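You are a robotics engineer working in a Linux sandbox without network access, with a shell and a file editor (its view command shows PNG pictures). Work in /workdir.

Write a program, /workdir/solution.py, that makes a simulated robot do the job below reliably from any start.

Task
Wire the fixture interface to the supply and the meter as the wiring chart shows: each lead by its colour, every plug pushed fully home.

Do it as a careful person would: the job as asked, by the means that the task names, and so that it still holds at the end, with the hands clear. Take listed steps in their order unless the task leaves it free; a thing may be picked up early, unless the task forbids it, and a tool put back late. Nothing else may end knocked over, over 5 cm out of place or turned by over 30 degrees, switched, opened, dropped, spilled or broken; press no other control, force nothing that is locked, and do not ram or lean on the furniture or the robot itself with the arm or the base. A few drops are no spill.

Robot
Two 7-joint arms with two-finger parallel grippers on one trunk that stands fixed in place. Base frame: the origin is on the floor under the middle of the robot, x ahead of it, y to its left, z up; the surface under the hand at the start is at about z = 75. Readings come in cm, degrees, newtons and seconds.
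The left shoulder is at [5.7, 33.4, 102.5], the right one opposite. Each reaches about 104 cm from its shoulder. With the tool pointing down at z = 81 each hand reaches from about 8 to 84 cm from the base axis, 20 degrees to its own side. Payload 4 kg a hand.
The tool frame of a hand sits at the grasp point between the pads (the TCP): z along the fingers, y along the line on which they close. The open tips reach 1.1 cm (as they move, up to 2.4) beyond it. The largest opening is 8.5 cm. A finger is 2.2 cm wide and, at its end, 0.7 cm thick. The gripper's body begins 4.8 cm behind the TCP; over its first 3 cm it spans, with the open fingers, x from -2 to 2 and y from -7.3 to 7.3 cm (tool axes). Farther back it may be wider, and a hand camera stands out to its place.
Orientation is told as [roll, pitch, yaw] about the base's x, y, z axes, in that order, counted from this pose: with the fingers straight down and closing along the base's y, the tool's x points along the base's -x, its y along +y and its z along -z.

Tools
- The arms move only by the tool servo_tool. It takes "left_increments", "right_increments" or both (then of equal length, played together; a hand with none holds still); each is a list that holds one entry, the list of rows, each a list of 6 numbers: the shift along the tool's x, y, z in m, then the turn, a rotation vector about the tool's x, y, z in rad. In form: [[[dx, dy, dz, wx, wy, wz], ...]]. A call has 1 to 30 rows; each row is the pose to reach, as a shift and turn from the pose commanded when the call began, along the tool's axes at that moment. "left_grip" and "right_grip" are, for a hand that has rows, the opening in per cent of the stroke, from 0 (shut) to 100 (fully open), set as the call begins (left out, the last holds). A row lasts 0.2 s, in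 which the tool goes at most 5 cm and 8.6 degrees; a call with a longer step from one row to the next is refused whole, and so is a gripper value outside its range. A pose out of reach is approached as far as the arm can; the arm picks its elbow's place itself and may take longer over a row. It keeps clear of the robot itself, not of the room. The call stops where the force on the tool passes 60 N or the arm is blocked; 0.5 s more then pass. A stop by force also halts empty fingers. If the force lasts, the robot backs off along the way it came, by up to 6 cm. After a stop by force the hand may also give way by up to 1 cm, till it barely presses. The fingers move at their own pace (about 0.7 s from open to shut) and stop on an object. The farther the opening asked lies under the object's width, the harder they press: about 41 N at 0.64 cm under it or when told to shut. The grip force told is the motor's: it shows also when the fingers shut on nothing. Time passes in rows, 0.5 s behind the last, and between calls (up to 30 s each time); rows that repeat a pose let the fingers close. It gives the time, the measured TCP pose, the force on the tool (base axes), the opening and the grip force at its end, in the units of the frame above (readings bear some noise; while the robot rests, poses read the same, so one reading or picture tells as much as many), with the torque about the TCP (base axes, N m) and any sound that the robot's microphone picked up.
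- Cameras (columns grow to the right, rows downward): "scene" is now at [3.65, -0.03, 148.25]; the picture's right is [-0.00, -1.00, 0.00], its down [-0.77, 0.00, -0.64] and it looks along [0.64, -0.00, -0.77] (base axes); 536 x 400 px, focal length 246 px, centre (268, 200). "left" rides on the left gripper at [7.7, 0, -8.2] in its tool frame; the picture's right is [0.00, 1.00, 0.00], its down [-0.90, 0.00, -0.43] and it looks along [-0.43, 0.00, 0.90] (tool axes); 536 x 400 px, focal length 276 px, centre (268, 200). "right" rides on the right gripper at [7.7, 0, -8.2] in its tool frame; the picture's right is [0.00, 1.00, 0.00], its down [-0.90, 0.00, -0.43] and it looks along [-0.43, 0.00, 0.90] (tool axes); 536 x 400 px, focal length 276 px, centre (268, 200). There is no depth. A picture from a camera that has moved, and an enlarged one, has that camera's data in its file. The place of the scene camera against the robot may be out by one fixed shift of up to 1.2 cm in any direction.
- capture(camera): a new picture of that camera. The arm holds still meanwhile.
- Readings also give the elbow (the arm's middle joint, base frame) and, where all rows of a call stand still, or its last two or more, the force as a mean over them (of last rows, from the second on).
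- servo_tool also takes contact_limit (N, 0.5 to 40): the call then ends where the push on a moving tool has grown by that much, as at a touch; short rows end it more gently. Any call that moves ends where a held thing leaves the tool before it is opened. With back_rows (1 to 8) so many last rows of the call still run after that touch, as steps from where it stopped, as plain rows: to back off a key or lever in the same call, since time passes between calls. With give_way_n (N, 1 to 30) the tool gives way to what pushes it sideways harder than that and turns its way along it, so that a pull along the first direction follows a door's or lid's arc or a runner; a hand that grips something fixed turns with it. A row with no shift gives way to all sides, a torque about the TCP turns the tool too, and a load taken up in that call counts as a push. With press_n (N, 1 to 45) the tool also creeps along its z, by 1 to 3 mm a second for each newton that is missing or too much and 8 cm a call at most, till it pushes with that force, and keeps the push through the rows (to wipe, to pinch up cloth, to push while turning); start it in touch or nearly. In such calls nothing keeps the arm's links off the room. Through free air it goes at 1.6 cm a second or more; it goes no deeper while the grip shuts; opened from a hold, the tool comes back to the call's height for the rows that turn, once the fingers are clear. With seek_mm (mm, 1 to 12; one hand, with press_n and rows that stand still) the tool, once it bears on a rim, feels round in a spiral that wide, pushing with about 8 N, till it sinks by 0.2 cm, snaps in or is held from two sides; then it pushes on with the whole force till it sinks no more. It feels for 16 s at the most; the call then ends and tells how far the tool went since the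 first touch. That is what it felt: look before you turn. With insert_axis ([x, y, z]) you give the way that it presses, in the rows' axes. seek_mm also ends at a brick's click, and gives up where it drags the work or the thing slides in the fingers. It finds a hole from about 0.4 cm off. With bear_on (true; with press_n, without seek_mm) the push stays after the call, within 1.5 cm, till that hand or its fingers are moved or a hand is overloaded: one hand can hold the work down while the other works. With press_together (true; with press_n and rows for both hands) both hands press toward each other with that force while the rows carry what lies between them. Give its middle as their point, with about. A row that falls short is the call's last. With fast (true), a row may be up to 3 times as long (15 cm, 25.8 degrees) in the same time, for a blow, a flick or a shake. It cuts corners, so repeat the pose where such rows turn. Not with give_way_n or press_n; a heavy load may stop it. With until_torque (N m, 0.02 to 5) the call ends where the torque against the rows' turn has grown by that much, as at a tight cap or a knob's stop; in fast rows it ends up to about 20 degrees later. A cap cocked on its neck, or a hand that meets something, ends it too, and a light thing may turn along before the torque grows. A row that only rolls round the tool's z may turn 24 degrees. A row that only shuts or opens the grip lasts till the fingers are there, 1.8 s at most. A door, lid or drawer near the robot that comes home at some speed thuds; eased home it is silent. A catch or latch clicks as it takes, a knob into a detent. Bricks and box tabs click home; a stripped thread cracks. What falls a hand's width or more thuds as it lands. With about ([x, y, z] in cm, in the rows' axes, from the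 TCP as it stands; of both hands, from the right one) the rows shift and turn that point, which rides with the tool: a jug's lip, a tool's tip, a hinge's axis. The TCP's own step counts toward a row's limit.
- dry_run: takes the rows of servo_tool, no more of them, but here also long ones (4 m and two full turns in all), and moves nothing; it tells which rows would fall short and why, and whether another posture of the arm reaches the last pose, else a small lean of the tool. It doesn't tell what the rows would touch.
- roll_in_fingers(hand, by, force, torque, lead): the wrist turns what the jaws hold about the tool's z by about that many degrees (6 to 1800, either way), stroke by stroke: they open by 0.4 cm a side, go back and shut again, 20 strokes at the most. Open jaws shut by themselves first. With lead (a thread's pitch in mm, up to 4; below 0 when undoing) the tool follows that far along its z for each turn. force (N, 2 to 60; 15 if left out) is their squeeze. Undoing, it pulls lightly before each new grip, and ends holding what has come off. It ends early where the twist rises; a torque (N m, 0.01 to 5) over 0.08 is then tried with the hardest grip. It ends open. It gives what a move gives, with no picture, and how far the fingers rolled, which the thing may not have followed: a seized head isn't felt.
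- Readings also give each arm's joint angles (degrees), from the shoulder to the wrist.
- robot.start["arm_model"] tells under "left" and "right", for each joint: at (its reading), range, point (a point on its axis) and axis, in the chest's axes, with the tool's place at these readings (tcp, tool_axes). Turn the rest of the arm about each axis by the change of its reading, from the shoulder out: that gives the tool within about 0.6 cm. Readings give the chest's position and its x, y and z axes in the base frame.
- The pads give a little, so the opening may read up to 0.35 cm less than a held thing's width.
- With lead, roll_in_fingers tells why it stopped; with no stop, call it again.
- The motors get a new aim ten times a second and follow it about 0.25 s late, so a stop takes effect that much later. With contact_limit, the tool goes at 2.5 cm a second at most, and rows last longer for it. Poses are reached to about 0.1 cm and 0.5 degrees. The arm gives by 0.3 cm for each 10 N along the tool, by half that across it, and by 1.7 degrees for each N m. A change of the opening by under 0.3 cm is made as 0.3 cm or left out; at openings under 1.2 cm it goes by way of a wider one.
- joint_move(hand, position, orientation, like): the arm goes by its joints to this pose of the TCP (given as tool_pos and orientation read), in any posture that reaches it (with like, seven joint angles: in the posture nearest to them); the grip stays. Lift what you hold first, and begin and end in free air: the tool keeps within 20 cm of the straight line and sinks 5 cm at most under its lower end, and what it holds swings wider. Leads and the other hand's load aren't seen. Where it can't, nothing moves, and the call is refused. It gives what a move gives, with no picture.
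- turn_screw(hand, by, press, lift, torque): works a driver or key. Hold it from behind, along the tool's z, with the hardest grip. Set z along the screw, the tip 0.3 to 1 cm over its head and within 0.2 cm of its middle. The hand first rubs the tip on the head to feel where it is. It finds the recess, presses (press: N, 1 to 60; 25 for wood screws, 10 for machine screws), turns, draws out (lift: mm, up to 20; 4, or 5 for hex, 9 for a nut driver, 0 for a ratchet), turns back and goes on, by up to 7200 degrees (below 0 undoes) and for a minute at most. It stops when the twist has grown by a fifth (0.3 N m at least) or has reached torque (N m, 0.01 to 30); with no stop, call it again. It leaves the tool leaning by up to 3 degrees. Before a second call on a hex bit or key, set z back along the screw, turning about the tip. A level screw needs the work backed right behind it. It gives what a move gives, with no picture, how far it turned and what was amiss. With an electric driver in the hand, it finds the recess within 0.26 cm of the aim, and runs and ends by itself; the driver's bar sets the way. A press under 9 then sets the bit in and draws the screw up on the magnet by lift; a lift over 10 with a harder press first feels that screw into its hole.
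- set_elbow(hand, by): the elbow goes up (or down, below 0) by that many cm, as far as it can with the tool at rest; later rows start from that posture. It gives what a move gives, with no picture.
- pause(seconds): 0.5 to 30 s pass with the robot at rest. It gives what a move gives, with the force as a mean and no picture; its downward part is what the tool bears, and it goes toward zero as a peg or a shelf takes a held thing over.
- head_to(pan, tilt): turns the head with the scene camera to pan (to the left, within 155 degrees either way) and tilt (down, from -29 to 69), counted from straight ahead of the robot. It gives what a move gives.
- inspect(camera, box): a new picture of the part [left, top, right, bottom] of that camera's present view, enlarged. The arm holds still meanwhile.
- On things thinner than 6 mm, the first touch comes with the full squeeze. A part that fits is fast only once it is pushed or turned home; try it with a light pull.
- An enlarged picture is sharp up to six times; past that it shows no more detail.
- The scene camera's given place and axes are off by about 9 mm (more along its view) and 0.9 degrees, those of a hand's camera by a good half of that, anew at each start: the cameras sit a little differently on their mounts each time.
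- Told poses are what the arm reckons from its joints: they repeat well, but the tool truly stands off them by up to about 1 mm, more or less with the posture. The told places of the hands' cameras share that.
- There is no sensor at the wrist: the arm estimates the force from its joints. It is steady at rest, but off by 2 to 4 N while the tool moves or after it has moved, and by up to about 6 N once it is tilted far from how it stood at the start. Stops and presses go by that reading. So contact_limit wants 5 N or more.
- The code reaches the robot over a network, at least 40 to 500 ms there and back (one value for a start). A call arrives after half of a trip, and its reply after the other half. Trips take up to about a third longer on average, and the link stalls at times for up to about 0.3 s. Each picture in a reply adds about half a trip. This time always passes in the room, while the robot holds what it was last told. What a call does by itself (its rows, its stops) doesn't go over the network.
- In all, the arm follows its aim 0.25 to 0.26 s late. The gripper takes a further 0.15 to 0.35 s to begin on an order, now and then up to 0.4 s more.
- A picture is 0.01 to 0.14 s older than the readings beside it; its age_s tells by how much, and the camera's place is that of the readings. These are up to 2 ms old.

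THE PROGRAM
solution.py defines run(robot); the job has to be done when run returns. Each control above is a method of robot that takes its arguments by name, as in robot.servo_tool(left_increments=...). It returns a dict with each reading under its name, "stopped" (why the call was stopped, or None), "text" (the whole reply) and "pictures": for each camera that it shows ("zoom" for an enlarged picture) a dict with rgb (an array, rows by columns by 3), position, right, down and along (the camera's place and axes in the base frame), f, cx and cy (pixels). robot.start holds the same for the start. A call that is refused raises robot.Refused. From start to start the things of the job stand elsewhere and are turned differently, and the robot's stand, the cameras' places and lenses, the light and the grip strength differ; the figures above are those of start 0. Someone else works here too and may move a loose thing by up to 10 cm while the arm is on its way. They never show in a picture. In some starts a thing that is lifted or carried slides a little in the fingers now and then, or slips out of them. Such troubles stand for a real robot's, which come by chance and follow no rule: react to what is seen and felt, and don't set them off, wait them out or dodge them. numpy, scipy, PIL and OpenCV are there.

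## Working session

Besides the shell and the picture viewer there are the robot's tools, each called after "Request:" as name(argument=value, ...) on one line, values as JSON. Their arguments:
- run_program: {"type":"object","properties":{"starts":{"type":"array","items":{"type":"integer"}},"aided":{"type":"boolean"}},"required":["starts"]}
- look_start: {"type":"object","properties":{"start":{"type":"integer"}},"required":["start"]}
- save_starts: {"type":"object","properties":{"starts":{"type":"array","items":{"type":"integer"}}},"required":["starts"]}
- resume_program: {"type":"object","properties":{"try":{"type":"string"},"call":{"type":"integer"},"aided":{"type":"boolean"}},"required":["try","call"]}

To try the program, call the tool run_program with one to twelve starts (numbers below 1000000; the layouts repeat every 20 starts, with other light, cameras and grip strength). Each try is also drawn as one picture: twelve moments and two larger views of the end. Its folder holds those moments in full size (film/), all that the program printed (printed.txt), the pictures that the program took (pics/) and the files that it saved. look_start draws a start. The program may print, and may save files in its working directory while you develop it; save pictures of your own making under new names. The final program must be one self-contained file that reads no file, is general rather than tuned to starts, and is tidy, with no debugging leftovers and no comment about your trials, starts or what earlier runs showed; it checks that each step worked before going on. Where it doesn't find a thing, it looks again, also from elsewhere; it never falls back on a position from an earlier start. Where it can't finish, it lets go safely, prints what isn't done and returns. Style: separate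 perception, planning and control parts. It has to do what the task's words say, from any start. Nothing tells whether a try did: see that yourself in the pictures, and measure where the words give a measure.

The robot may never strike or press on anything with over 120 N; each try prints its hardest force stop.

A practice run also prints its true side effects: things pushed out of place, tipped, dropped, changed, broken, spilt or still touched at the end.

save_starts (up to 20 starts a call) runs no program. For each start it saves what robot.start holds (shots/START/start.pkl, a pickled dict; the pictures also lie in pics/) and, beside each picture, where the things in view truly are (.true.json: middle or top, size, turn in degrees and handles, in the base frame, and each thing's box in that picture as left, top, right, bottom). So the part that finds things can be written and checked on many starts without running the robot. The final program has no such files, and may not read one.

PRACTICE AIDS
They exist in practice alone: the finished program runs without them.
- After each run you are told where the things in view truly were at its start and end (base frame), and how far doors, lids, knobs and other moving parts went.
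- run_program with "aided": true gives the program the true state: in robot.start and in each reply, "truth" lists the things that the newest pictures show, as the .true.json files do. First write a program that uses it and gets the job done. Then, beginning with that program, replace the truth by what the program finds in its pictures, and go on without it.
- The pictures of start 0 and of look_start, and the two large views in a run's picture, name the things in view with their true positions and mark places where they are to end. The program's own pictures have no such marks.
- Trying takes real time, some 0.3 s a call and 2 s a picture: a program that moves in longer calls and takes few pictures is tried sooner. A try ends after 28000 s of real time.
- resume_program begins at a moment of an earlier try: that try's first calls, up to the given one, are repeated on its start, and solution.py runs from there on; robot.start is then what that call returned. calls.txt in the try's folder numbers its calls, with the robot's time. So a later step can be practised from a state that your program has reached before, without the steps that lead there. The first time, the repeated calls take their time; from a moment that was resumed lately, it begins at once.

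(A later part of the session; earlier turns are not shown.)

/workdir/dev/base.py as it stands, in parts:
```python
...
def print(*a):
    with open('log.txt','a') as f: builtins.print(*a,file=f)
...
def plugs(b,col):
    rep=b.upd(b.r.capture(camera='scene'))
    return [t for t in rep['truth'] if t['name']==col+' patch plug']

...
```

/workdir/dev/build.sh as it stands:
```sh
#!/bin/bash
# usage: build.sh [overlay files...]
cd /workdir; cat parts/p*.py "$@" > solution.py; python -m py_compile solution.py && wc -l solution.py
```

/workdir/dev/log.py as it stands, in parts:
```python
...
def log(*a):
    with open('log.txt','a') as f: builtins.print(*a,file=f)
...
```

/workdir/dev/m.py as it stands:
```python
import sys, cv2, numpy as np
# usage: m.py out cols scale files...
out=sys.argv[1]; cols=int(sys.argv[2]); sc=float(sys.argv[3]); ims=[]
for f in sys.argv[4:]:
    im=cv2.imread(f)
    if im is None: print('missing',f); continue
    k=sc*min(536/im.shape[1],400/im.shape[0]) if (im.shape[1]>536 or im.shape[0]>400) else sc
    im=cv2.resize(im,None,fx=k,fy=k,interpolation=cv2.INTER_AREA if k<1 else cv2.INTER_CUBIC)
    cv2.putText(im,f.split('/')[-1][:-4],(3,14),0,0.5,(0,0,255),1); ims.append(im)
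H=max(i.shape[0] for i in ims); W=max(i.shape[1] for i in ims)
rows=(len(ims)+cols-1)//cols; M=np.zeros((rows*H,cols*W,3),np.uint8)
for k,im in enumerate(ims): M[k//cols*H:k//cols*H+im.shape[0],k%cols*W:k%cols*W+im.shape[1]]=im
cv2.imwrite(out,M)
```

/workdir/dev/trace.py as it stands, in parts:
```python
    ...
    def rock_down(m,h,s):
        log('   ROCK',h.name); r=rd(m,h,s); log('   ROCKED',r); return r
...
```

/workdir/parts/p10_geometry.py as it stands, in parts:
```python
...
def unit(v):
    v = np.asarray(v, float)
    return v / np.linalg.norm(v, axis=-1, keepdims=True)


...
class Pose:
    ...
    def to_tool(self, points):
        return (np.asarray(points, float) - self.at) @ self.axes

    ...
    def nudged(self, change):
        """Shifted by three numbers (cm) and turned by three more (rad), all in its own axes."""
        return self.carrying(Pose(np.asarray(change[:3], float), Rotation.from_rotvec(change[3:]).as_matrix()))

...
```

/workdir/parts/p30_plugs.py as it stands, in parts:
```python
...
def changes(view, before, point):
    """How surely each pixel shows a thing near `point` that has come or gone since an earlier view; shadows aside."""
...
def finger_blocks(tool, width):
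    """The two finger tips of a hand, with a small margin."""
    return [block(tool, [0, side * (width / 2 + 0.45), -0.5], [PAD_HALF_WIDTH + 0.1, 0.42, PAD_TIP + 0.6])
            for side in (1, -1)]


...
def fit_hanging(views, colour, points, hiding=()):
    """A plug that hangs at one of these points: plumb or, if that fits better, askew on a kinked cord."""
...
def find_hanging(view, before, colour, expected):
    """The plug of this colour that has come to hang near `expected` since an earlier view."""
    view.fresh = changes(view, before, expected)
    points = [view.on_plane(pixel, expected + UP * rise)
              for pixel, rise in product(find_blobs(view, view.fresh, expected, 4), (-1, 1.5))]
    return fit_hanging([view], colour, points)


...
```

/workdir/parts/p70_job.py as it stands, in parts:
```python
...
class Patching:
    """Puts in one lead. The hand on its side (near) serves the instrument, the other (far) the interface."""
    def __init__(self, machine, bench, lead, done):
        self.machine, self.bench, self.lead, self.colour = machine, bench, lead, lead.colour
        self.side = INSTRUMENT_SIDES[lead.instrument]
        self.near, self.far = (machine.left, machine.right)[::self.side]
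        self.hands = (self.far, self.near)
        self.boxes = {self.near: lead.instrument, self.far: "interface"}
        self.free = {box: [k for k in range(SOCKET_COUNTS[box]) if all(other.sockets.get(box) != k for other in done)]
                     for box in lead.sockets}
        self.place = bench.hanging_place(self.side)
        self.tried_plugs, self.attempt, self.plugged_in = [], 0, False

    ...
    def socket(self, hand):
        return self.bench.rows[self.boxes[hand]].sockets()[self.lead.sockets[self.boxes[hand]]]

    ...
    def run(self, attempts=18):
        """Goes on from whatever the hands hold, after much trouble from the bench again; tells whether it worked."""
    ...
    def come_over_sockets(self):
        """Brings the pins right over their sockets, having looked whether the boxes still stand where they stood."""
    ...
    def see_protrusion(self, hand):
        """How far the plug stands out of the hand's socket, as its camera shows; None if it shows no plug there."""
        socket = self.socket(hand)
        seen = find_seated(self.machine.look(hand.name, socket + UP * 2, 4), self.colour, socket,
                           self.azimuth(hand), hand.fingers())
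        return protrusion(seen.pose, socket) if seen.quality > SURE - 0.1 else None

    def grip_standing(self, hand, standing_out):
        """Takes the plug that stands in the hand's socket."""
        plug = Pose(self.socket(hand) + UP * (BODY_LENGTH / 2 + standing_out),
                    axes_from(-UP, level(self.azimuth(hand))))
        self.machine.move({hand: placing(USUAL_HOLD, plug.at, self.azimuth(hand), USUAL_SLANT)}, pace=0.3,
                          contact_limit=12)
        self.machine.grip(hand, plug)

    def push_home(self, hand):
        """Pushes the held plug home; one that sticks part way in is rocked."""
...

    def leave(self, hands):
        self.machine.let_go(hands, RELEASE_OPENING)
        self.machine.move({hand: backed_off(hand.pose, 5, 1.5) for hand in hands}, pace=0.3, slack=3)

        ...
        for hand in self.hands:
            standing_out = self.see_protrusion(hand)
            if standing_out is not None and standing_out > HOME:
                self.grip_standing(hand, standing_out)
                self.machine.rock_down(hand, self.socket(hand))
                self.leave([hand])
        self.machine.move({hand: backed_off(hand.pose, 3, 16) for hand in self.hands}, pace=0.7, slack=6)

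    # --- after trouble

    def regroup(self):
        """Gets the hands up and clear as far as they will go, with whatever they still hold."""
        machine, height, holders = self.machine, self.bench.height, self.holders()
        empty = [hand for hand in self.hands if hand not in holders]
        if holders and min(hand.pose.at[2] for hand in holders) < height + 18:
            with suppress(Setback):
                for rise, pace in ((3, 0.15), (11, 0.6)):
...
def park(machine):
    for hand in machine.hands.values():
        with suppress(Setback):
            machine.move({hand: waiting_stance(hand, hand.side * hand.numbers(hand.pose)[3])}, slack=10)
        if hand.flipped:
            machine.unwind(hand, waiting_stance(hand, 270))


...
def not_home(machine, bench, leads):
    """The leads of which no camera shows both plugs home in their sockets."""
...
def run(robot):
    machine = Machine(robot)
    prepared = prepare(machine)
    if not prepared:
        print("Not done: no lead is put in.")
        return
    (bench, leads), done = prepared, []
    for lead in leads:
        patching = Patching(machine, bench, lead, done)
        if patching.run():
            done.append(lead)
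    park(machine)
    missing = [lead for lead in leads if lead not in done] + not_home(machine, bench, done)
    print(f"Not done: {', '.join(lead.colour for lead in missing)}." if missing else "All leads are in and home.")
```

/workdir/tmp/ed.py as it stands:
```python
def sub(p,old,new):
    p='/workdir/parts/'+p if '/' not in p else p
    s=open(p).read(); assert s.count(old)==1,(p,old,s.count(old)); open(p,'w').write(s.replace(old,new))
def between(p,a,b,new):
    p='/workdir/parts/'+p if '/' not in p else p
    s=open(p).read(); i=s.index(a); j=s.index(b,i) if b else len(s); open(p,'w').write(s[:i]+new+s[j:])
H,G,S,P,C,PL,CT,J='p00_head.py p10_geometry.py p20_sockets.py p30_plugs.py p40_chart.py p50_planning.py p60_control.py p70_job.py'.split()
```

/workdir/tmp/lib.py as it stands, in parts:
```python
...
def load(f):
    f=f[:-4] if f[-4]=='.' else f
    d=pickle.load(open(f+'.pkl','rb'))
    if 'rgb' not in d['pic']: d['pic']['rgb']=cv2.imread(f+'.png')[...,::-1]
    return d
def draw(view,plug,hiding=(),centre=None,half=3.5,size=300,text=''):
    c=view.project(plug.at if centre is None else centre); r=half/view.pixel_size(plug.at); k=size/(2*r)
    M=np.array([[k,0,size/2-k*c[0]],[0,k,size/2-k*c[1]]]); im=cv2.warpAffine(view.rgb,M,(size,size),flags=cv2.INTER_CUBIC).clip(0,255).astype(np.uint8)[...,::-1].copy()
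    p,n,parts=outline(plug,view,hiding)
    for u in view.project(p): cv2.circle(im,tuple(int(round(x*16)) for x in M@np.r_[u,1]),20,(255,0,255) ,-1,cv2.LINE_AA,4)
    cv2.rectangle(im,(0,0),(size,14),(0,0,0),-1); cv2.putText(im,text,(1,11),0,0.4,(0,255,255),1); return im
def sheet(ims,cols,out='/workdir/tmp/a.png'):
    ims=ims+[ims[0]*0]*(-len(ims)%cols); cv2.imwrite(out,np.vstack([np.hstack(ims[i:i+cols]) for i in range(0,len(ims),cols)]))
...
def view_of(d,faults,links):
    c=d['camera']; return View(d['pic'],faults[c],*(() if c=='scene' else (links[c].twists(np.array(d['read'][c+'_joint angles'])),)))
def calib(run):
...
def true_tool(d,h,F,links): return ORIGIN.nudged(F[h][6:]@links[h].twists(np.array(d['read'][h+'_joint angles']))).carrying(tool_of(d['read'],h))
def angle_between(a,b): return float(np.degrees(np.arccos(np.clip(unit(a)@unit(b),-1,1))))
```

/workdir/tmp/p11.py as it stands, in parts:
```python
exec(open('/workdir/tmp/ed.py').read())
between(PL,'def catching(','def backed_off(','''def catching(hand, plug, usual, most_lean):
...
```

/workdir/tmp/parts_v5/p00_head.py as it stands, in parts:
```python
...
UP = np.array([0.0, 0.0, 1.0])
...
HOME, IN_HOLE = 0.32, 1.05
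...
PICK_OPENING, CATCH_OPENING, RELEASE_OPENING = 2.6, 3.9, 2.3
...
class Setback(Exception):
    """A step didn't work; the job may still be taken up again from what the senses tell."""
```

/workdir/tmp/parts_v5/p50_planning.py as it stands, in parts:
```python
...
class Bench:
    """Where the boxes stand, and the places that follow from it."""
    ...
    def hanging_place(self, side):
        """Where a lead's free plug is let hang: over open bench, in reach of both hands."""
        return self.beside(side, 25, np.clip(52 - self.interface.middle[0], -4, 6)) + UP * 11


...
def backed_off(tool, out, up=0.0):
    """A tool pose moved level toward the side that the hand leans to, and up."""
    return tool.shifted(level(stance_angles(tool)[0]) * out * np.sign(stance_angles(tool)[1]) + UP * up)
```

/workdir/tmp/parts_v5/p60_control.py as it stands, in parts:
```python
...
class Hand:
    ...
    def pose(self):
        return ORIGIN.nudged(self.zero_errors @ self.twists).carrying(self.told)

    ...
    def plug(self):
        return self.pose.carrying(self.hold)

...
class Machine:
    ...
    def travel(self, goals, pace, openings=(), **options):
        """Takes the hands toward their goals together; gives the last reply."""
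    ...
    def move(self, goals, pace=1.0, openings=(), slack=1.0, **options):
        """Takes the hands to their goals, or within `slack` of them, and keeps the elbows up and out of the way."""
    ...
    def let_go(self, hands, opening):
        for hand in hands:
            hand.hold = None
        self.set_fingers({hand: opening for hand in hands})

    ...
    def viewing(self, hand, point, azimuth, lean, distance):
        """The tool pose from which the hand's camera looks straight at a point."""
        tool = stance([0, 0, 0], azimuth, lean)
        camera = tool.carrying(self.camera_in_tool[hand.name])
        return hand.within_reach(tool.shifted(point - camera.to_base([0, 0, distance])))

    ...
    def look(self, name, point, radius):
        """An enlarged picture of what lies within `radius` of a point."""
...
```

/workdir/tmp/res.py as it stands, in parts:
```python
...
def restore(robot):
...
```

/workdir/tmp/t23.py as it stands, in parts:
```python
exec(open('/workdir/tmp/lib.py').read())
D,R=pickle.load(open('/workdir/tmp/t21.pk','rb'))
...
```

View /workdir/tmp/a.png

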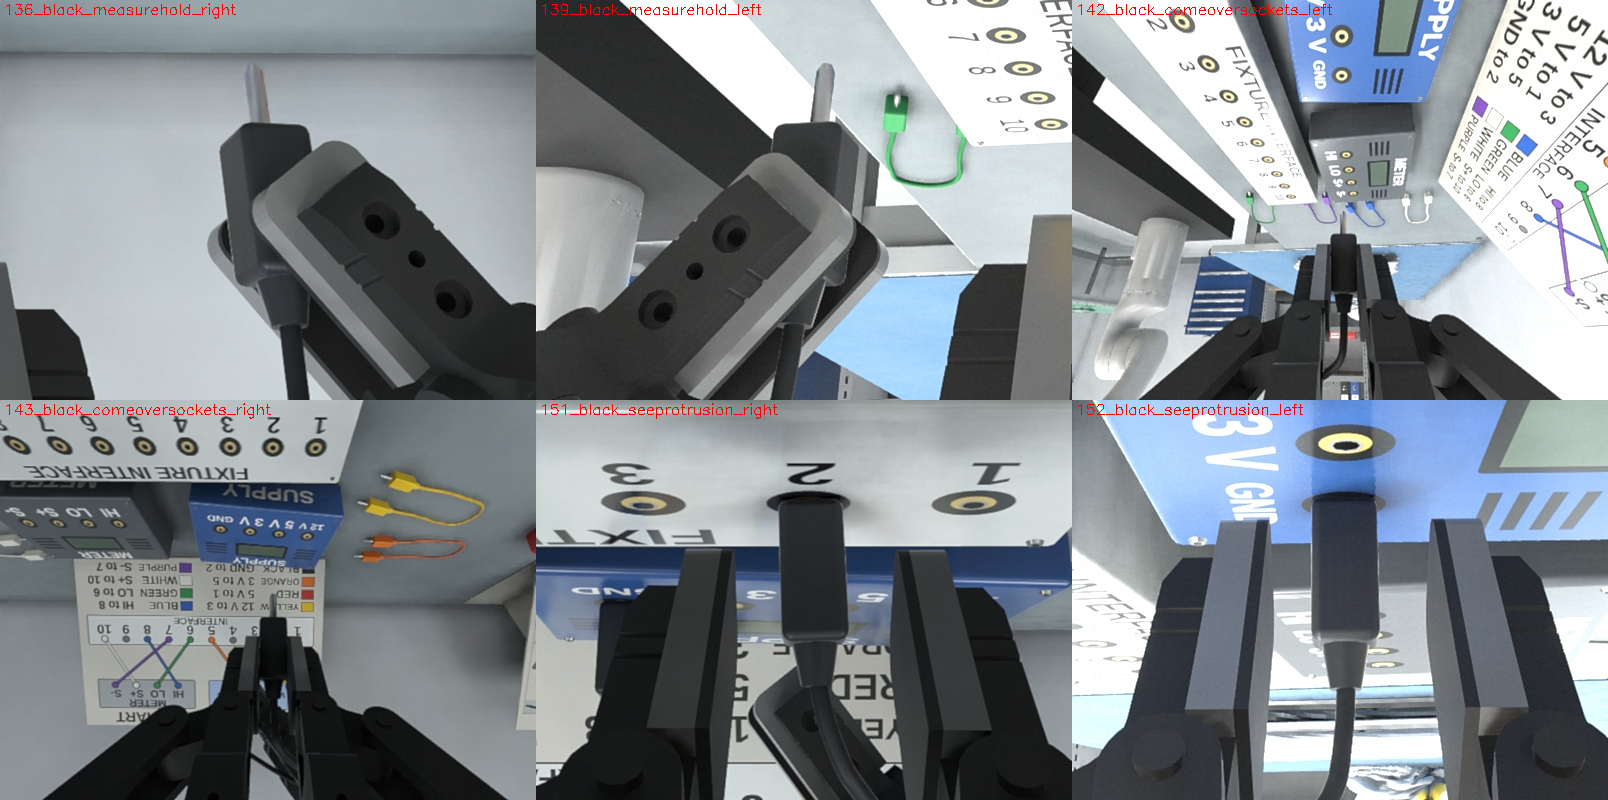

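```bash
cd /workdir; r=runs/043_start55; python - <<'E'
import cv2,numpy as np
r='/workdir/runs/043_start55/film/'
ims=[cv2.imread(r+f) for f in('08_246s.png','09_307s.png')]; print(ims[0].shape)
cv2.imwrite('/workdir/tmp/a.png',np.hstack(ims))
E
```

```text
(400, 640, 3)
```

View /workdir/tmp/a.png

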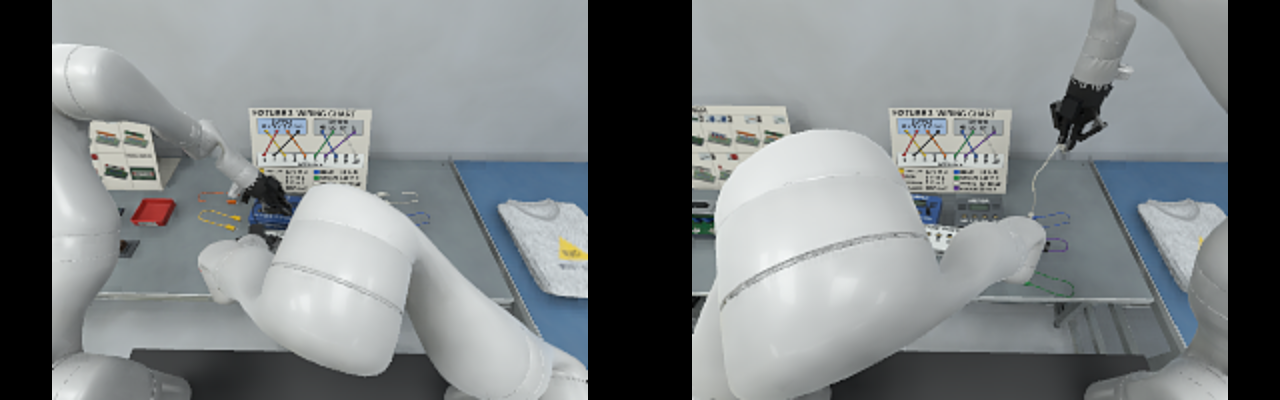

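```bash
cd /workdir; python dev/mkres.py runs/043_start55 152; cat > dev/e9.py <<'E'
def dev_run(robot):
    m,b,leads=restore(robot); p=Patching(m,b,leads['black'],[]); L,R=m.left,m.right
    mid=np.array([51,15,88.])
    m.move({R:backed_off(R.pose,6,6)},pace=.5)
    m.move({R:m.viewing(R,mid,-200,45,26)},pace=.5,slack=5)
    start=L.pose
    for k in range(6):
        m.travel({L:backed_off(start,3*k/8,16*k/8)},pace=.5)
        m.look('right',mid+UP*k*.6,9)
E
dev/build.sh dev/log.py tmp/res.py dev/e9.py dev/trace.py; sed -n '150,156p' runs/043_start55/calls.txt | cut -c1-100
```

```text
runs/043_start55/152_black_seeprotrusion_left.pkl []
1796 solution.py
150 248.7 s servo_tool
151 248.8 s inspect
152 249.0 s inspect
153 251.5 s servo_tool
154 255.5 s servo_tool
155 260.3 s servo_tool
156 264.9 s servo_tool
```

Request:
resume_program(try="runs/043_start55", call=152)

```text
start 55: the program ran to its end; ended at 264 s after 18 calls; force stops 0; side effects: patch black is still touched; picture: runs/044_start55/film.png
truly, at the start (base frame, cm): yellow patch lead middle [56.5, 37.5, 75.3]; yellow patch plug middle [51.8, 29.9, 75.6], turned 162.0 degrees; yellow patch plug middle [55.8, 28.6, 75.6], turned 162.0 degrees; red patch lead middle [37.4, 31.1, 75.3]; red patch plug middle [32.9, 23.4, 75.6], turned 163.0 degrees; red patch plug middle [36.9, 22.2, 75.6], turned 163.0 degrees; orange patch lead middle [65.8, 40.5, 75.3]; orange patch plug middle [63.2, 32.0, 75.6], turned 177.0 degrees; orange patch plug middle [67.4, 31.8, 75.6], turned 177.0 degrees; black patch lead middle [43.3, 37.5, 75.3]; black patch plug middle [41.6, 28.7, 75.6], turned -177.0 degrees; black patch plug middle [45.8, 28.9, 75.6], turned -177.0 degrees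; blue patch lead middle [56.8, -33.3, 75.3]; blue patch plug middle [52.7, -25.4, 75.6], turned 14.0 degrees; blue patch plug middle [56.7, -24.4, 75.6], turned 14.0 degrees; green patch lead middle [33.2, -27.5, 75.3]
truly, at the end (base frame, cm): yellow patch lead middle [56.5, 37.5, 75.3]; yellow patch plug middle [51.8, 29.9, 75.6], turned 162.0 degrees; red patch lead middle [37.4, 31.1, 75.3]; red patch plug middle [32.9, 23.4, 75.6], turned 163.0 degrees; red patch plug middle [36.9, 22.2, 75.6], turned 163.0 degrees; orange patch lead middle [65.8, 40.5, 75.3]; orange patch plug middle [63.2, 32.0, 75.6], turned 177.0 degrees; orange patch plug middle [67.4, 31.8, 75.6], turned 177.0 degrees; black patch lead middle [51.7, 19.8, 95.4]; black patch plug middle [48.4, 20.0, 87.4], turned 168.0 degrees; black patch plug middle [55.3, 14.6, 86.5], turned -15.0 degrees; blue patch lead middle [56.8, -33.3, 75.3]; blue patch plug middle [52.7, -25.4, 75.6], turned 14.0 degrees; blue patch plug middle [56.7, -24.4, 75.6], turned 14.0 degrees; white patch lead middle [67.0, -31.4, 75.3]; white patch plug middle [63.8, -23.0, 75.6], turned 7.0 degrees
```

```bash
cd /workdir; r=runs/044_start55; python dev/m.py tmp/a.png 3 1 $(ls $r/0*__right.png); sed -E 's/ J\[[^]]*\]//g; s/(left|right) joints allow[^]]*\]//g' $r/log.txt | cut -c1-200
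```

```text
1 servo t 251.7 r5  R [32.32,15.93,90.49] [0.6,-42.4,-0.5] F[1.1,0.1,-0.1] w2.28/0 
2 servo t 253.7 r8  R [37.77,19.1,95.72] [0.4,-44.6,-17.8] F[0.4,0.7,0.8] w2.28/0 right hand out of reach, approached as far as the arm can: row 7 (row 7: the arm would meet the other arm; short by 0.
3 servo t 254.5 r9  R [37.76,19.05,95.67] [0.4,-44.7,-17.7] F[0.3,0.3,1.0] w2.28/0 right hand out of reach, approached as far as the arm can: row 1 (row 1: the arm would meet the other arm; short by 0
4 servo t 255.7 r11  L [55.85,16.35,84.24] [0.6,-38.3,-97.2] F[-0.5,-2.1,-2.3] w2.23/0 
5 PIC 005__right
6 servo t 257.1 r13  L [55.65,16.37,85.7] [1.4,-38.2,-97.3] F[-3.0,-6.6,-12.7] w2.16/0 
7 PIC 007__right
8 servo t 258.9 r16  L [55.97,16.8,87.6] [1.6,-38.2,-97.3] F[-0.6,-13.9,-24.7] w2.08/0 
9 PIC 009__right
10 servo t 260.6 r19  L [56.13,17.47,90.17] [0.4,-38.5,-97.3] F[-0.2,-12.7,-25.7] w2.08/0 
11 PIC 011__right
12 servo t 262.4 r22  L [56.17,18.11,92.15] [0.4,-38.4,-97.4] F[0.4,-10.4,-28.1] w2.08/0 
13 PIC 013__right
14 servo t 264.1 r25  L [56.19,18.46,93.94] [0.8,-37.9,-97.1] F[0.8,-5.6,-31.0] w2.04/0 
15 PIC 015__right
```

View /workdir/tmp/a.png

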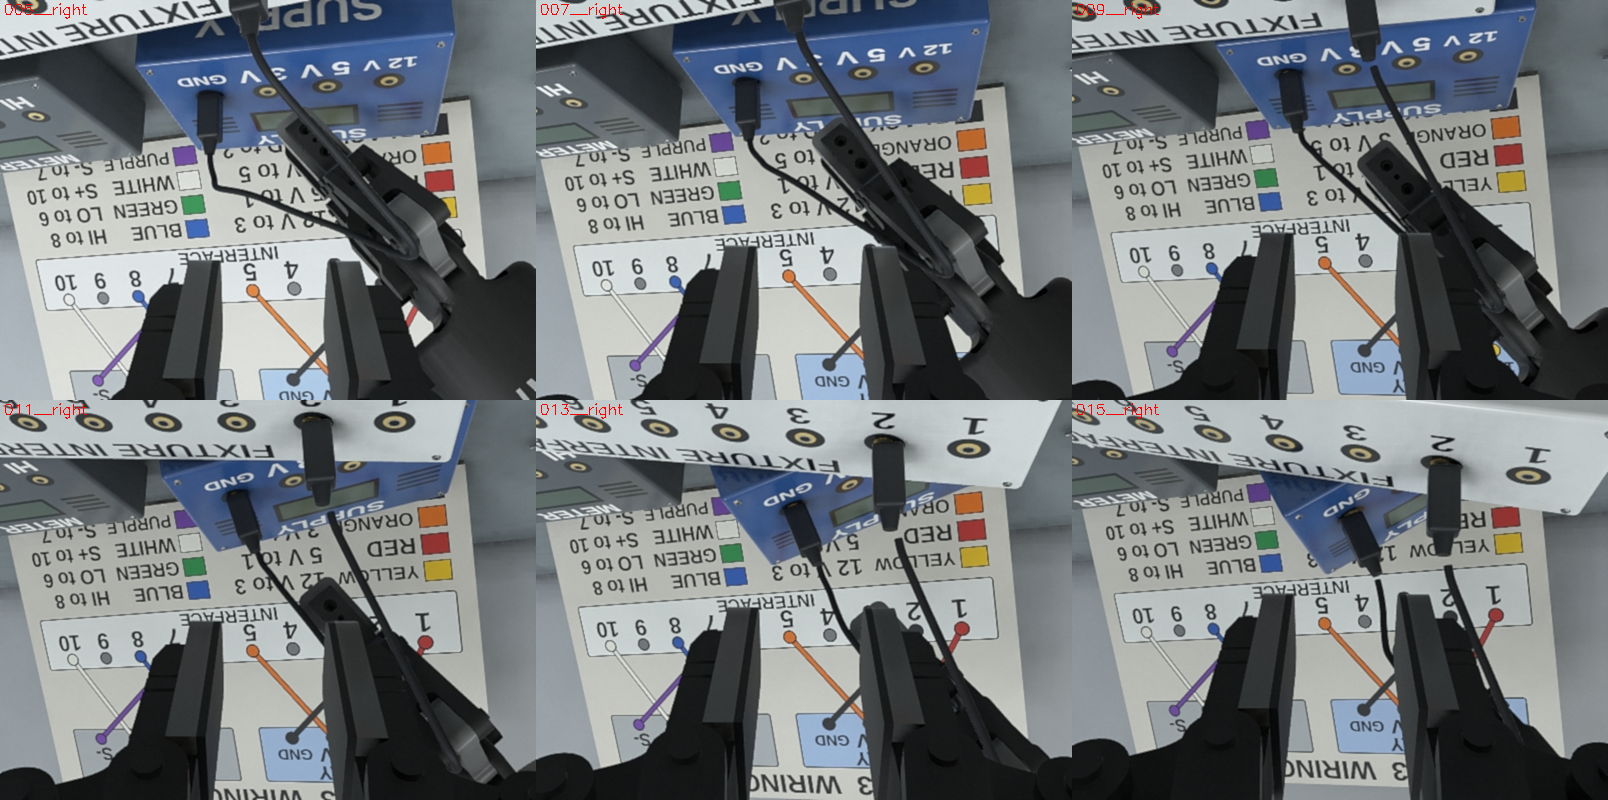

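```bash
cd /workdir; python - <<'E'
import cv2,numpy as np
r='/workdir/runs/044_start55/'
def c(f,b): 
    im=cv2.imread(f)[b[1]:b[3],b[0]:b[2]]; return cv2.resize((255*(im/255.)**.5).astype(np.uint8),(540,540),interpolation=cv2.INTER_CUBIC)
cv2.imwrite('/workdir/tmp/a.png',np.hstack([c(r+'005__right.png',(270,100,500,330)),c(r+'009__right.png',(270,130,520,380)),c('/workdir/runs/043_start55/142_black_comeoversockets_left.png',(150,180,370,400))]))
E
```

```text
(no output)
```

View /workdir/tmp/a.png

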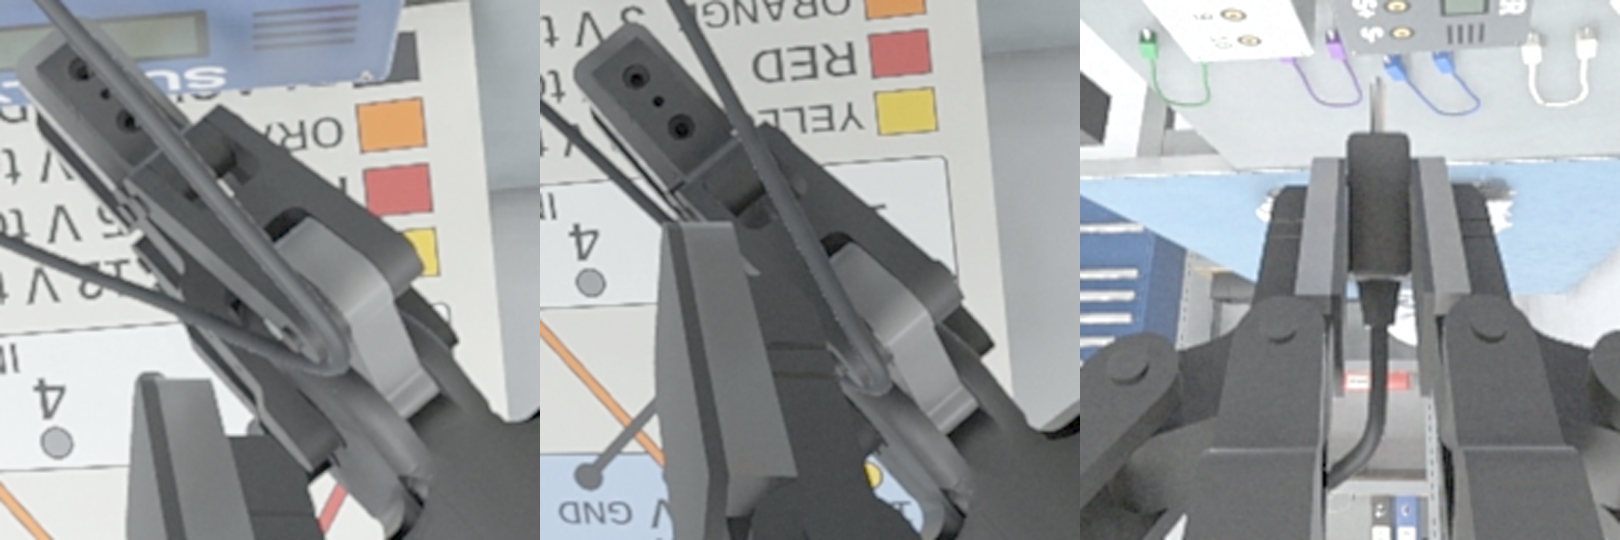

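```bash
cd /workdir; cat > dev/e9.py <<'E'
def dev_run(robot):
    m,b,leads=restore(robot); p=Patching(m,b,leads['black'],[]); L,R=m.left,m.right
    mid=np.array([52,16,88.])
    m.move({R:backed_off(R.pose,9,5)},pace=.5)
    start=L.pose; goal=backed_off(start,3,16)
    m.look('right',mid,9)
    r=m.travel({L:goal},pace=.5,contact_limit=7); log(r['text']); m.look('right',mid,9)
    m.travel({L:backed_off(start,-1.5,0)},pace=.5); m.look('right',mid,9)
    other=p.socket(R); sign=-np.sign(L.pose.to_tool(other)[1]); base=L.pose
    for a in(35,70):
        m.travel({L:base.nudged([0,0,0,0,0,sign*np.radians(a)])},pace=.6,contact_limit=10); m.look('right',mid,9)
    r=m.travel({L:Pose(goal.at,L.pose.axes)},pace=.5,contact_limit=7); m.look('right',mid,9)
E
dev/build.sh dev/log.py tmp/res.py dev/e9.py dev/trace.py
```

```text
1799 solution.py
```

Request:
resume_program(try="runs/043_start55", call=152)

```text
start 55: the program ran to its end; ended at 269 s after 15 calls; force stops 0; side effects: none; picture: runs/045_start55/film.png
truly, at the start (base frame, cm): yellow patch lead middle [56.5, 37.5, 75.3]; yellow patch plug middle [51.8, 29.9, 75.6], turned 162.0 degrees; yellow patch plug middle [55.8, 28.6, 75.6], turned 162.0 degrees; red patch lead middle [37.4, 31.1, 75.3]; red patch plug middle [32.9, 23.4, 75.6], turned 163.0 degrees; red patch plug middle [36.9, 22.2, 75.6], turned 163.0 degrees; orange patch lead middle [65.8, 40.5, 75.3]; orange patch plug middle [63.2, 32.0, 75.6], turned 177.0 degrees; orange patch plug middle [67.4, 31.8, 75.6], turned 177.0 degrees; black patch lead middle [43.3, 37.5, 75.3]; black patch plug middle [41.6, 28.7, 75.6], turned -177.0 degrees; black patch plug middle [45.8, 28.9, 75.6], turned -177.0 degrees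; blue patch lead middle [56.8, -33.3, 75.3]; blue patch plug middle [52.7, -25.4, 75.6], turned 14.0 degrees; blue patch plug middle [56.7, -24.4, 75.6], turned 14.0 degrees; green patch lead middle [33.2, -27.5, 75.3]
truly, at the end (base frame, cm): yellow patch lead middle [56.5, 37.5, 75.3]; yellow patch plug middle [51.8, 29.9, 75.6], turned 162.0 degrees; yellow patch plug middle [55.8, 28.6, 75.6], turned 162.0 degrees; red patch lead middle [37.4, 31.1, 75.3]; red patch plug middle [32.9, 23.4, 75.6], turned 163.0 degrees; red patch plug middle [36.9, 22.2, 75.6], turned 163.0 degrees; orange patch lead middle [65.8, 40.5, 75.3]; orange patch plug middle [63.2, 32.0, 75.6], turned 177.0 degrees; orange patch plug middle [67.4, 31.8, 75.6], turned 177.0 degrees; black patch lead middle [50.8, 16.4, 86.7]; black patch plug middle [44.5, 15.9, 81.0], turned 178.0 degrees; black patch plug middle [55.1, 10.1, 80.9], turned -8.0 degrees; blue patch lead middle [56.8, -33.3, 75.3]; blue patch plug middle [52.7, -25.4, 75.6], turned 14.0 degrees; blue patch plug middle [56.7, -24.4, 75.6], turned 14.0 degrees; white patch lead middle [67.0, -31.4, 75.3]
```

```bash
cd /workdir; r=runs/045_start55; python dev/m.py tmp/a.png 3 1 $(ls $r/0*__right.png); sed -E 's/(left|right) joints allow[^]]*\]//g' $r/log.txt | grep -vE "^(left|right|chest|head|time)" | cut -c1-330
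```

```text
1 servo t 251.7 r5  R [29.28,15.93,89.47] [0.6,-42.4,-0.5] F[1.2,0.1,0.3] w2.28/0 J[94,39,11,96,47,51,61] 
2 PIC 002__right
3 servo t 253.3 r8 {'contact_limit': 7} L [55.76,16.41,84.83] [1.3,-38.2,-97.1] F[-1.5,-2.6,-2.2] w2.23/0 J[0,45,4,91,-48,61,-48]  | stopped in row 2 (left hand): the force on the tool changed by as much as was asked; the commanded pose now lies on the row's line, as far along as the tool got

stopped in row 2 (left hand): the force on the tool changed by as much as was asked; the commanded pose now lies on the row's line, as far along as the tool got
4 PIC 004__right
5 servo t 254.6 r10  L [55.79,15.05,84.35] [-0.6,-38.3,-97.2] F[2.1,1.9,2.0] w2.28/0 J[1,46,4,89,-47,62,-50] 
6 PIC 006__right
7 servo t 257.6 r14 {'contact_limit': 10} L [55.82,15.05,84.38] [24.3,-31.0,-139.2] F[0.6,0.2,1.2] w2.28/0 J[-3,47,-3,89,-42,59,-18] 
8 PIC 008__right
9 servo t 260.9 r17 {'contact_limit': 10} L [55.81,15.05,84.31] [36.2,-12.8,-171.5] F[0.1,1.0,-0.1] w2.28/0 J[-7,47,-11,88,-36,56,11] 
10 PIC 010__right
11 servo t 268.5 r20 {'contact_limit': 7} L [56.16,19.27,100.31] [36.2,-12.8,-171.5] F[1.5,0.9,-0.9] w2.28/0 J[-11,35,-9,77,-32,77,0] 
12 PIC 012__right
```

View /workdir/tmp/a.png

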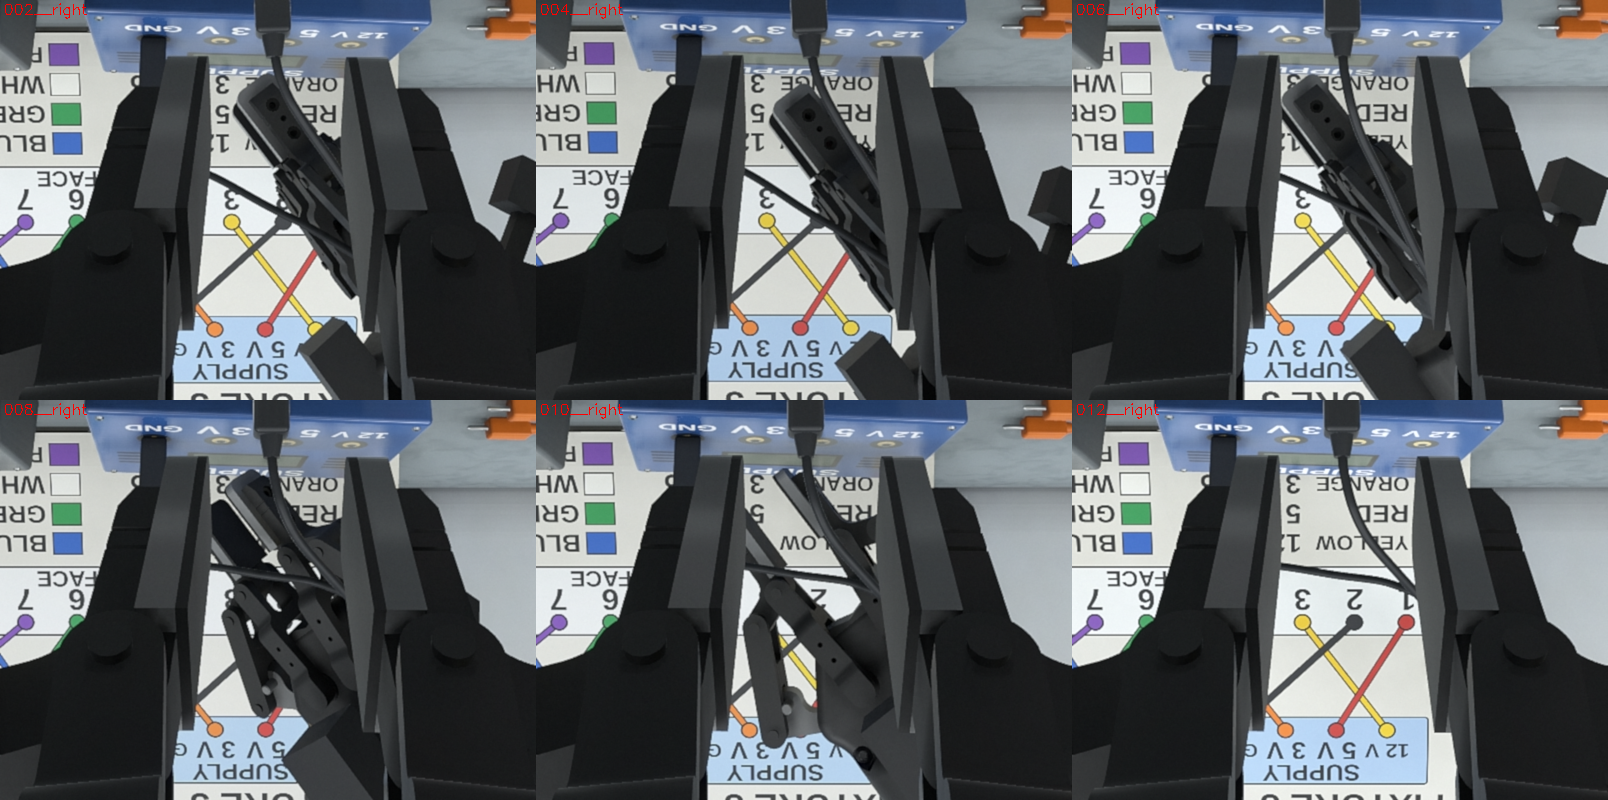

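```bash
cd /workdir; python - <<'E'
exec(open('/workdir/tmp/ed.py').read())
sub(H,'''    """A step didn't work; the job may still be taken up again from what the senses tell."""
''','''    """A step didn't work; the job may still be taken up again from what the senses tell."""


class Snagged(Exception):
    """A hand is caught in a cord; to move on would drag the boxes about."""
''')
between(J,"    def leave(self, hands):","    # --- after trouble",'''    def withdraw(self, hands, out, up):
        """Takes empty hands this far from their plugs. A cord caught on a finger is given slack and rolled off."""
        machine = self.machine
        for roll, limit in ((45, 7), (80, 9), (-45, 11), (-80, 13), (0, 15)):
            goals = {hand: Pose(backed_off(self.seats[hand], out, up).at, hand.pose.axes) for hand in hands}
            stopped = machine.travel(goals, pace=0.5, contact_limit=limit)["stopped"]
            if not stopped:
                return
            for hand in [hand for hand in hands if hand.name in stopped]:
                slack = backed_off(self.seats[hand], 3.5, 1.5)
                cord_side = np.sign(slack.to_tool(self.socket(self.other(hand)))[1])
                for axes in (hand.pose.axes, slack.nudged([0, 0, 0, 0, 0, -cord_side * np.radians(roll)]).axes):
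                    machine.travel({hand: Pose(slack.at, axes)}, pace=0.5, contact_limit=15)
        raise Snagged(f"a hand is caught in a cord at the {self.colour} lead")

    def leave(self, hands):
        self.seats |= {hand: hand.pose for hand in hands}
        self.machine.let_go(hands, RELEASE_OPENING)
        self.withdraw(hands, 5, 1.5)

    def plug_in(self):
        self.come_over_sockets()
        for hand in self.hands:
            self.push_home(hand)
        self.plugged_in = True
        self.leave(self.hands)
        for hand in self.hands:
            standing_out = self.see_protrusion(hand)
            if standing_out is not None and standing_out > HOME:
                self.grip_standing(hand, standing_out)
                self.machine.rock_down(hand, self.socket(hand))
                self.leave([hand])
        self.withdraw(self.hands, 8, 17)

''')
sub(J,"        self.tried_plugs, self.attempt, self.plugged_in = [], 0, False","        self.tried_plugs, self.seats, self.attempt, self.plugged_in = [], {}, 0, False")
between(J,"    (bench, leads), done = prepared, []",None,'''    (bench, leads), done = prepared, []
    try:
        for lead in leads:
            if Patching(machine, bench, lead, done).run():
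                done.append(lead)
        park(machine)
        done = [lead for lead in done if lead not in not_home(machine, bench, done)]
    except Snagged as trouble:
        print(f"Stopped: {trouble}.")
    missing = [lead.colour for lead in leads if lead not in done]
    print(f"Not done: {', '.join(missing)}." if missing else "All leads are in and home.")
''')
sub(J,'''        done = [lead for lead in done if lead not in not_home(machine, bench, done)]
''','''        for lead in not_home(machine, bench, done):
            done.remove(lead)
''')
E
cat > tmp/t24.py <<'E'
exec(open('/workdir/tmp/lib.py').read()); import re
def session(run,colour,cam):
    rows,F,links=calib(run); place=Bench(rows).hanging_place(-1 if colour in('white','blue','green','purple') else 1); L=open(run+'/log.txt').read().split('\n'); out=[]
    for j,l in enumerate(L):
        m=re.match(rf'\d+ PIC (\d+_{colour}_(watchhanging|catch)_{cam})',l)
        if m:
            d=load(f'{run}/{m[1]}.pkl'); v=view_of(d,F,links); kind='side' if m[2]=='catch' else 'watch' if 'FIT' in L[j+1] else 'before'
            out.append(dict(k=int(m[1].split('_')[0]),kind=kind,view=v,place=place,fing=finger_blocks(true_tool(d,cam,F,links),d['read'][cam+'_width']),log=L[j+1]))
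    return out
def replay(run,colour,cam,lo=0,hi=9999,size=160):
    ims=[]
    for it in session(run,colour,cam):
        if it['kind']=='before': before=it['view']; continue
        if not lo<=it['k']<=hi: continue
        v=it['view']
        if it['kind']=='watch': s=find_hanging(v,before,colour,it['place']); above,plug=v,s.pose
        else: s=fit_hanging([above,v],colour,plug.at+np.outer(np.linspace(-2.4,2.4,7),unit(plug.at-above.at)),it['fing'])
        if s.pose is None: continue
        t='%d q%.2f t%.0f z%.1f'%(it['k'],s.quality,angle_between(s.pose.axes[:,2],-UP),s.pose.at[2])
        if it['kind']=='side': ims.append(draw(above,s.pose,half=3,size=size,text='above'))
        ims.append(draw(v,s.pose,half=3,size=size,text=t))
    return ims
E
python - <<'E'
exec(open('/workdir/tmp/t24.py').read())
ims=replay('runs/043_start46','white','right')+replay('runs/043_start57','white','right')[::2]+replay('runs/043_start57','white','right')[-8:]+replay('runs/043_start55','white','left')[-3:]
sheet(ims,10)
E
```

```text
(no output)
```

View /workdir/tmp/a.png

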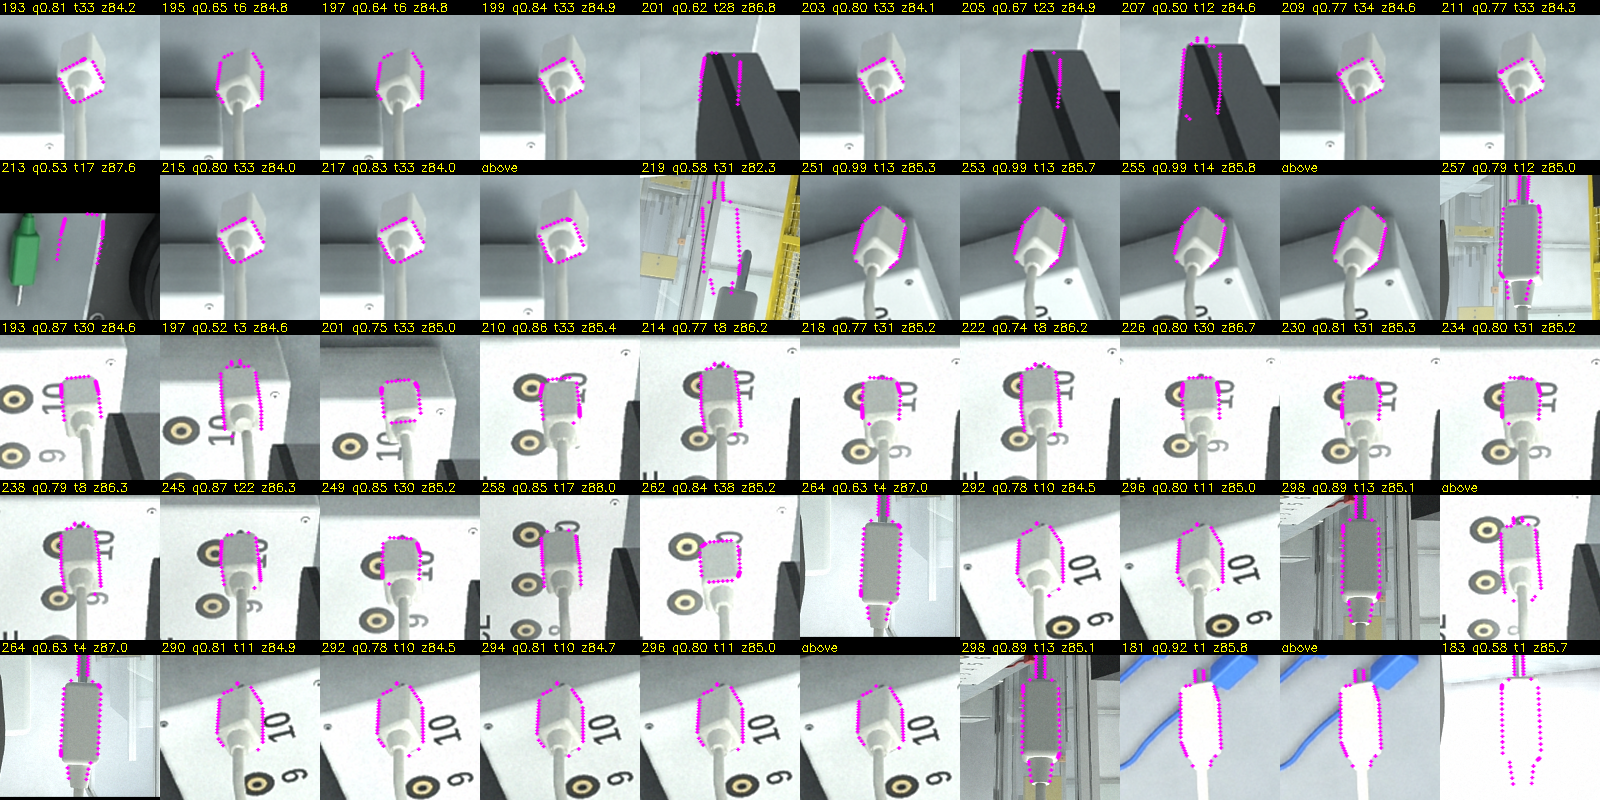

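```bash
cd /workdir; python - <<'E'
exec(open('/workdir/tmp/t24.py').read())
ims=[]
for run,c,cam,ks in (('043_start46','white','right',(193,201,251)),('043_start57','white','right',(193,214,262,290)),('043_start55','white','left',(181,)),('043_start39','white','right',None),('043_start55','white','right',None),('043_start57','black','left',None),('043_start46','black','right',None)):
    for it in session('runs/'+run,c,cam):
        if it['kind']=='before': b=it['view']; continue
        if it['kind']=='watch' and (ks is None or it['k'] in ks):
            v=it['view']; f=changes(v,b,it['place'])
            ims+=[cv2.resize(x,(268,200),interpolation=cv2.INTER_AREA) for x in (v.rgb[...,::-1].astype(np.uint8),cv2.cvtColor((f*255).astype(np.uint8),cv2.COLOR_GRAY2BGR))]
            if ks is None: break
sheet(ims,6)
E
```

```text
(no output)
```

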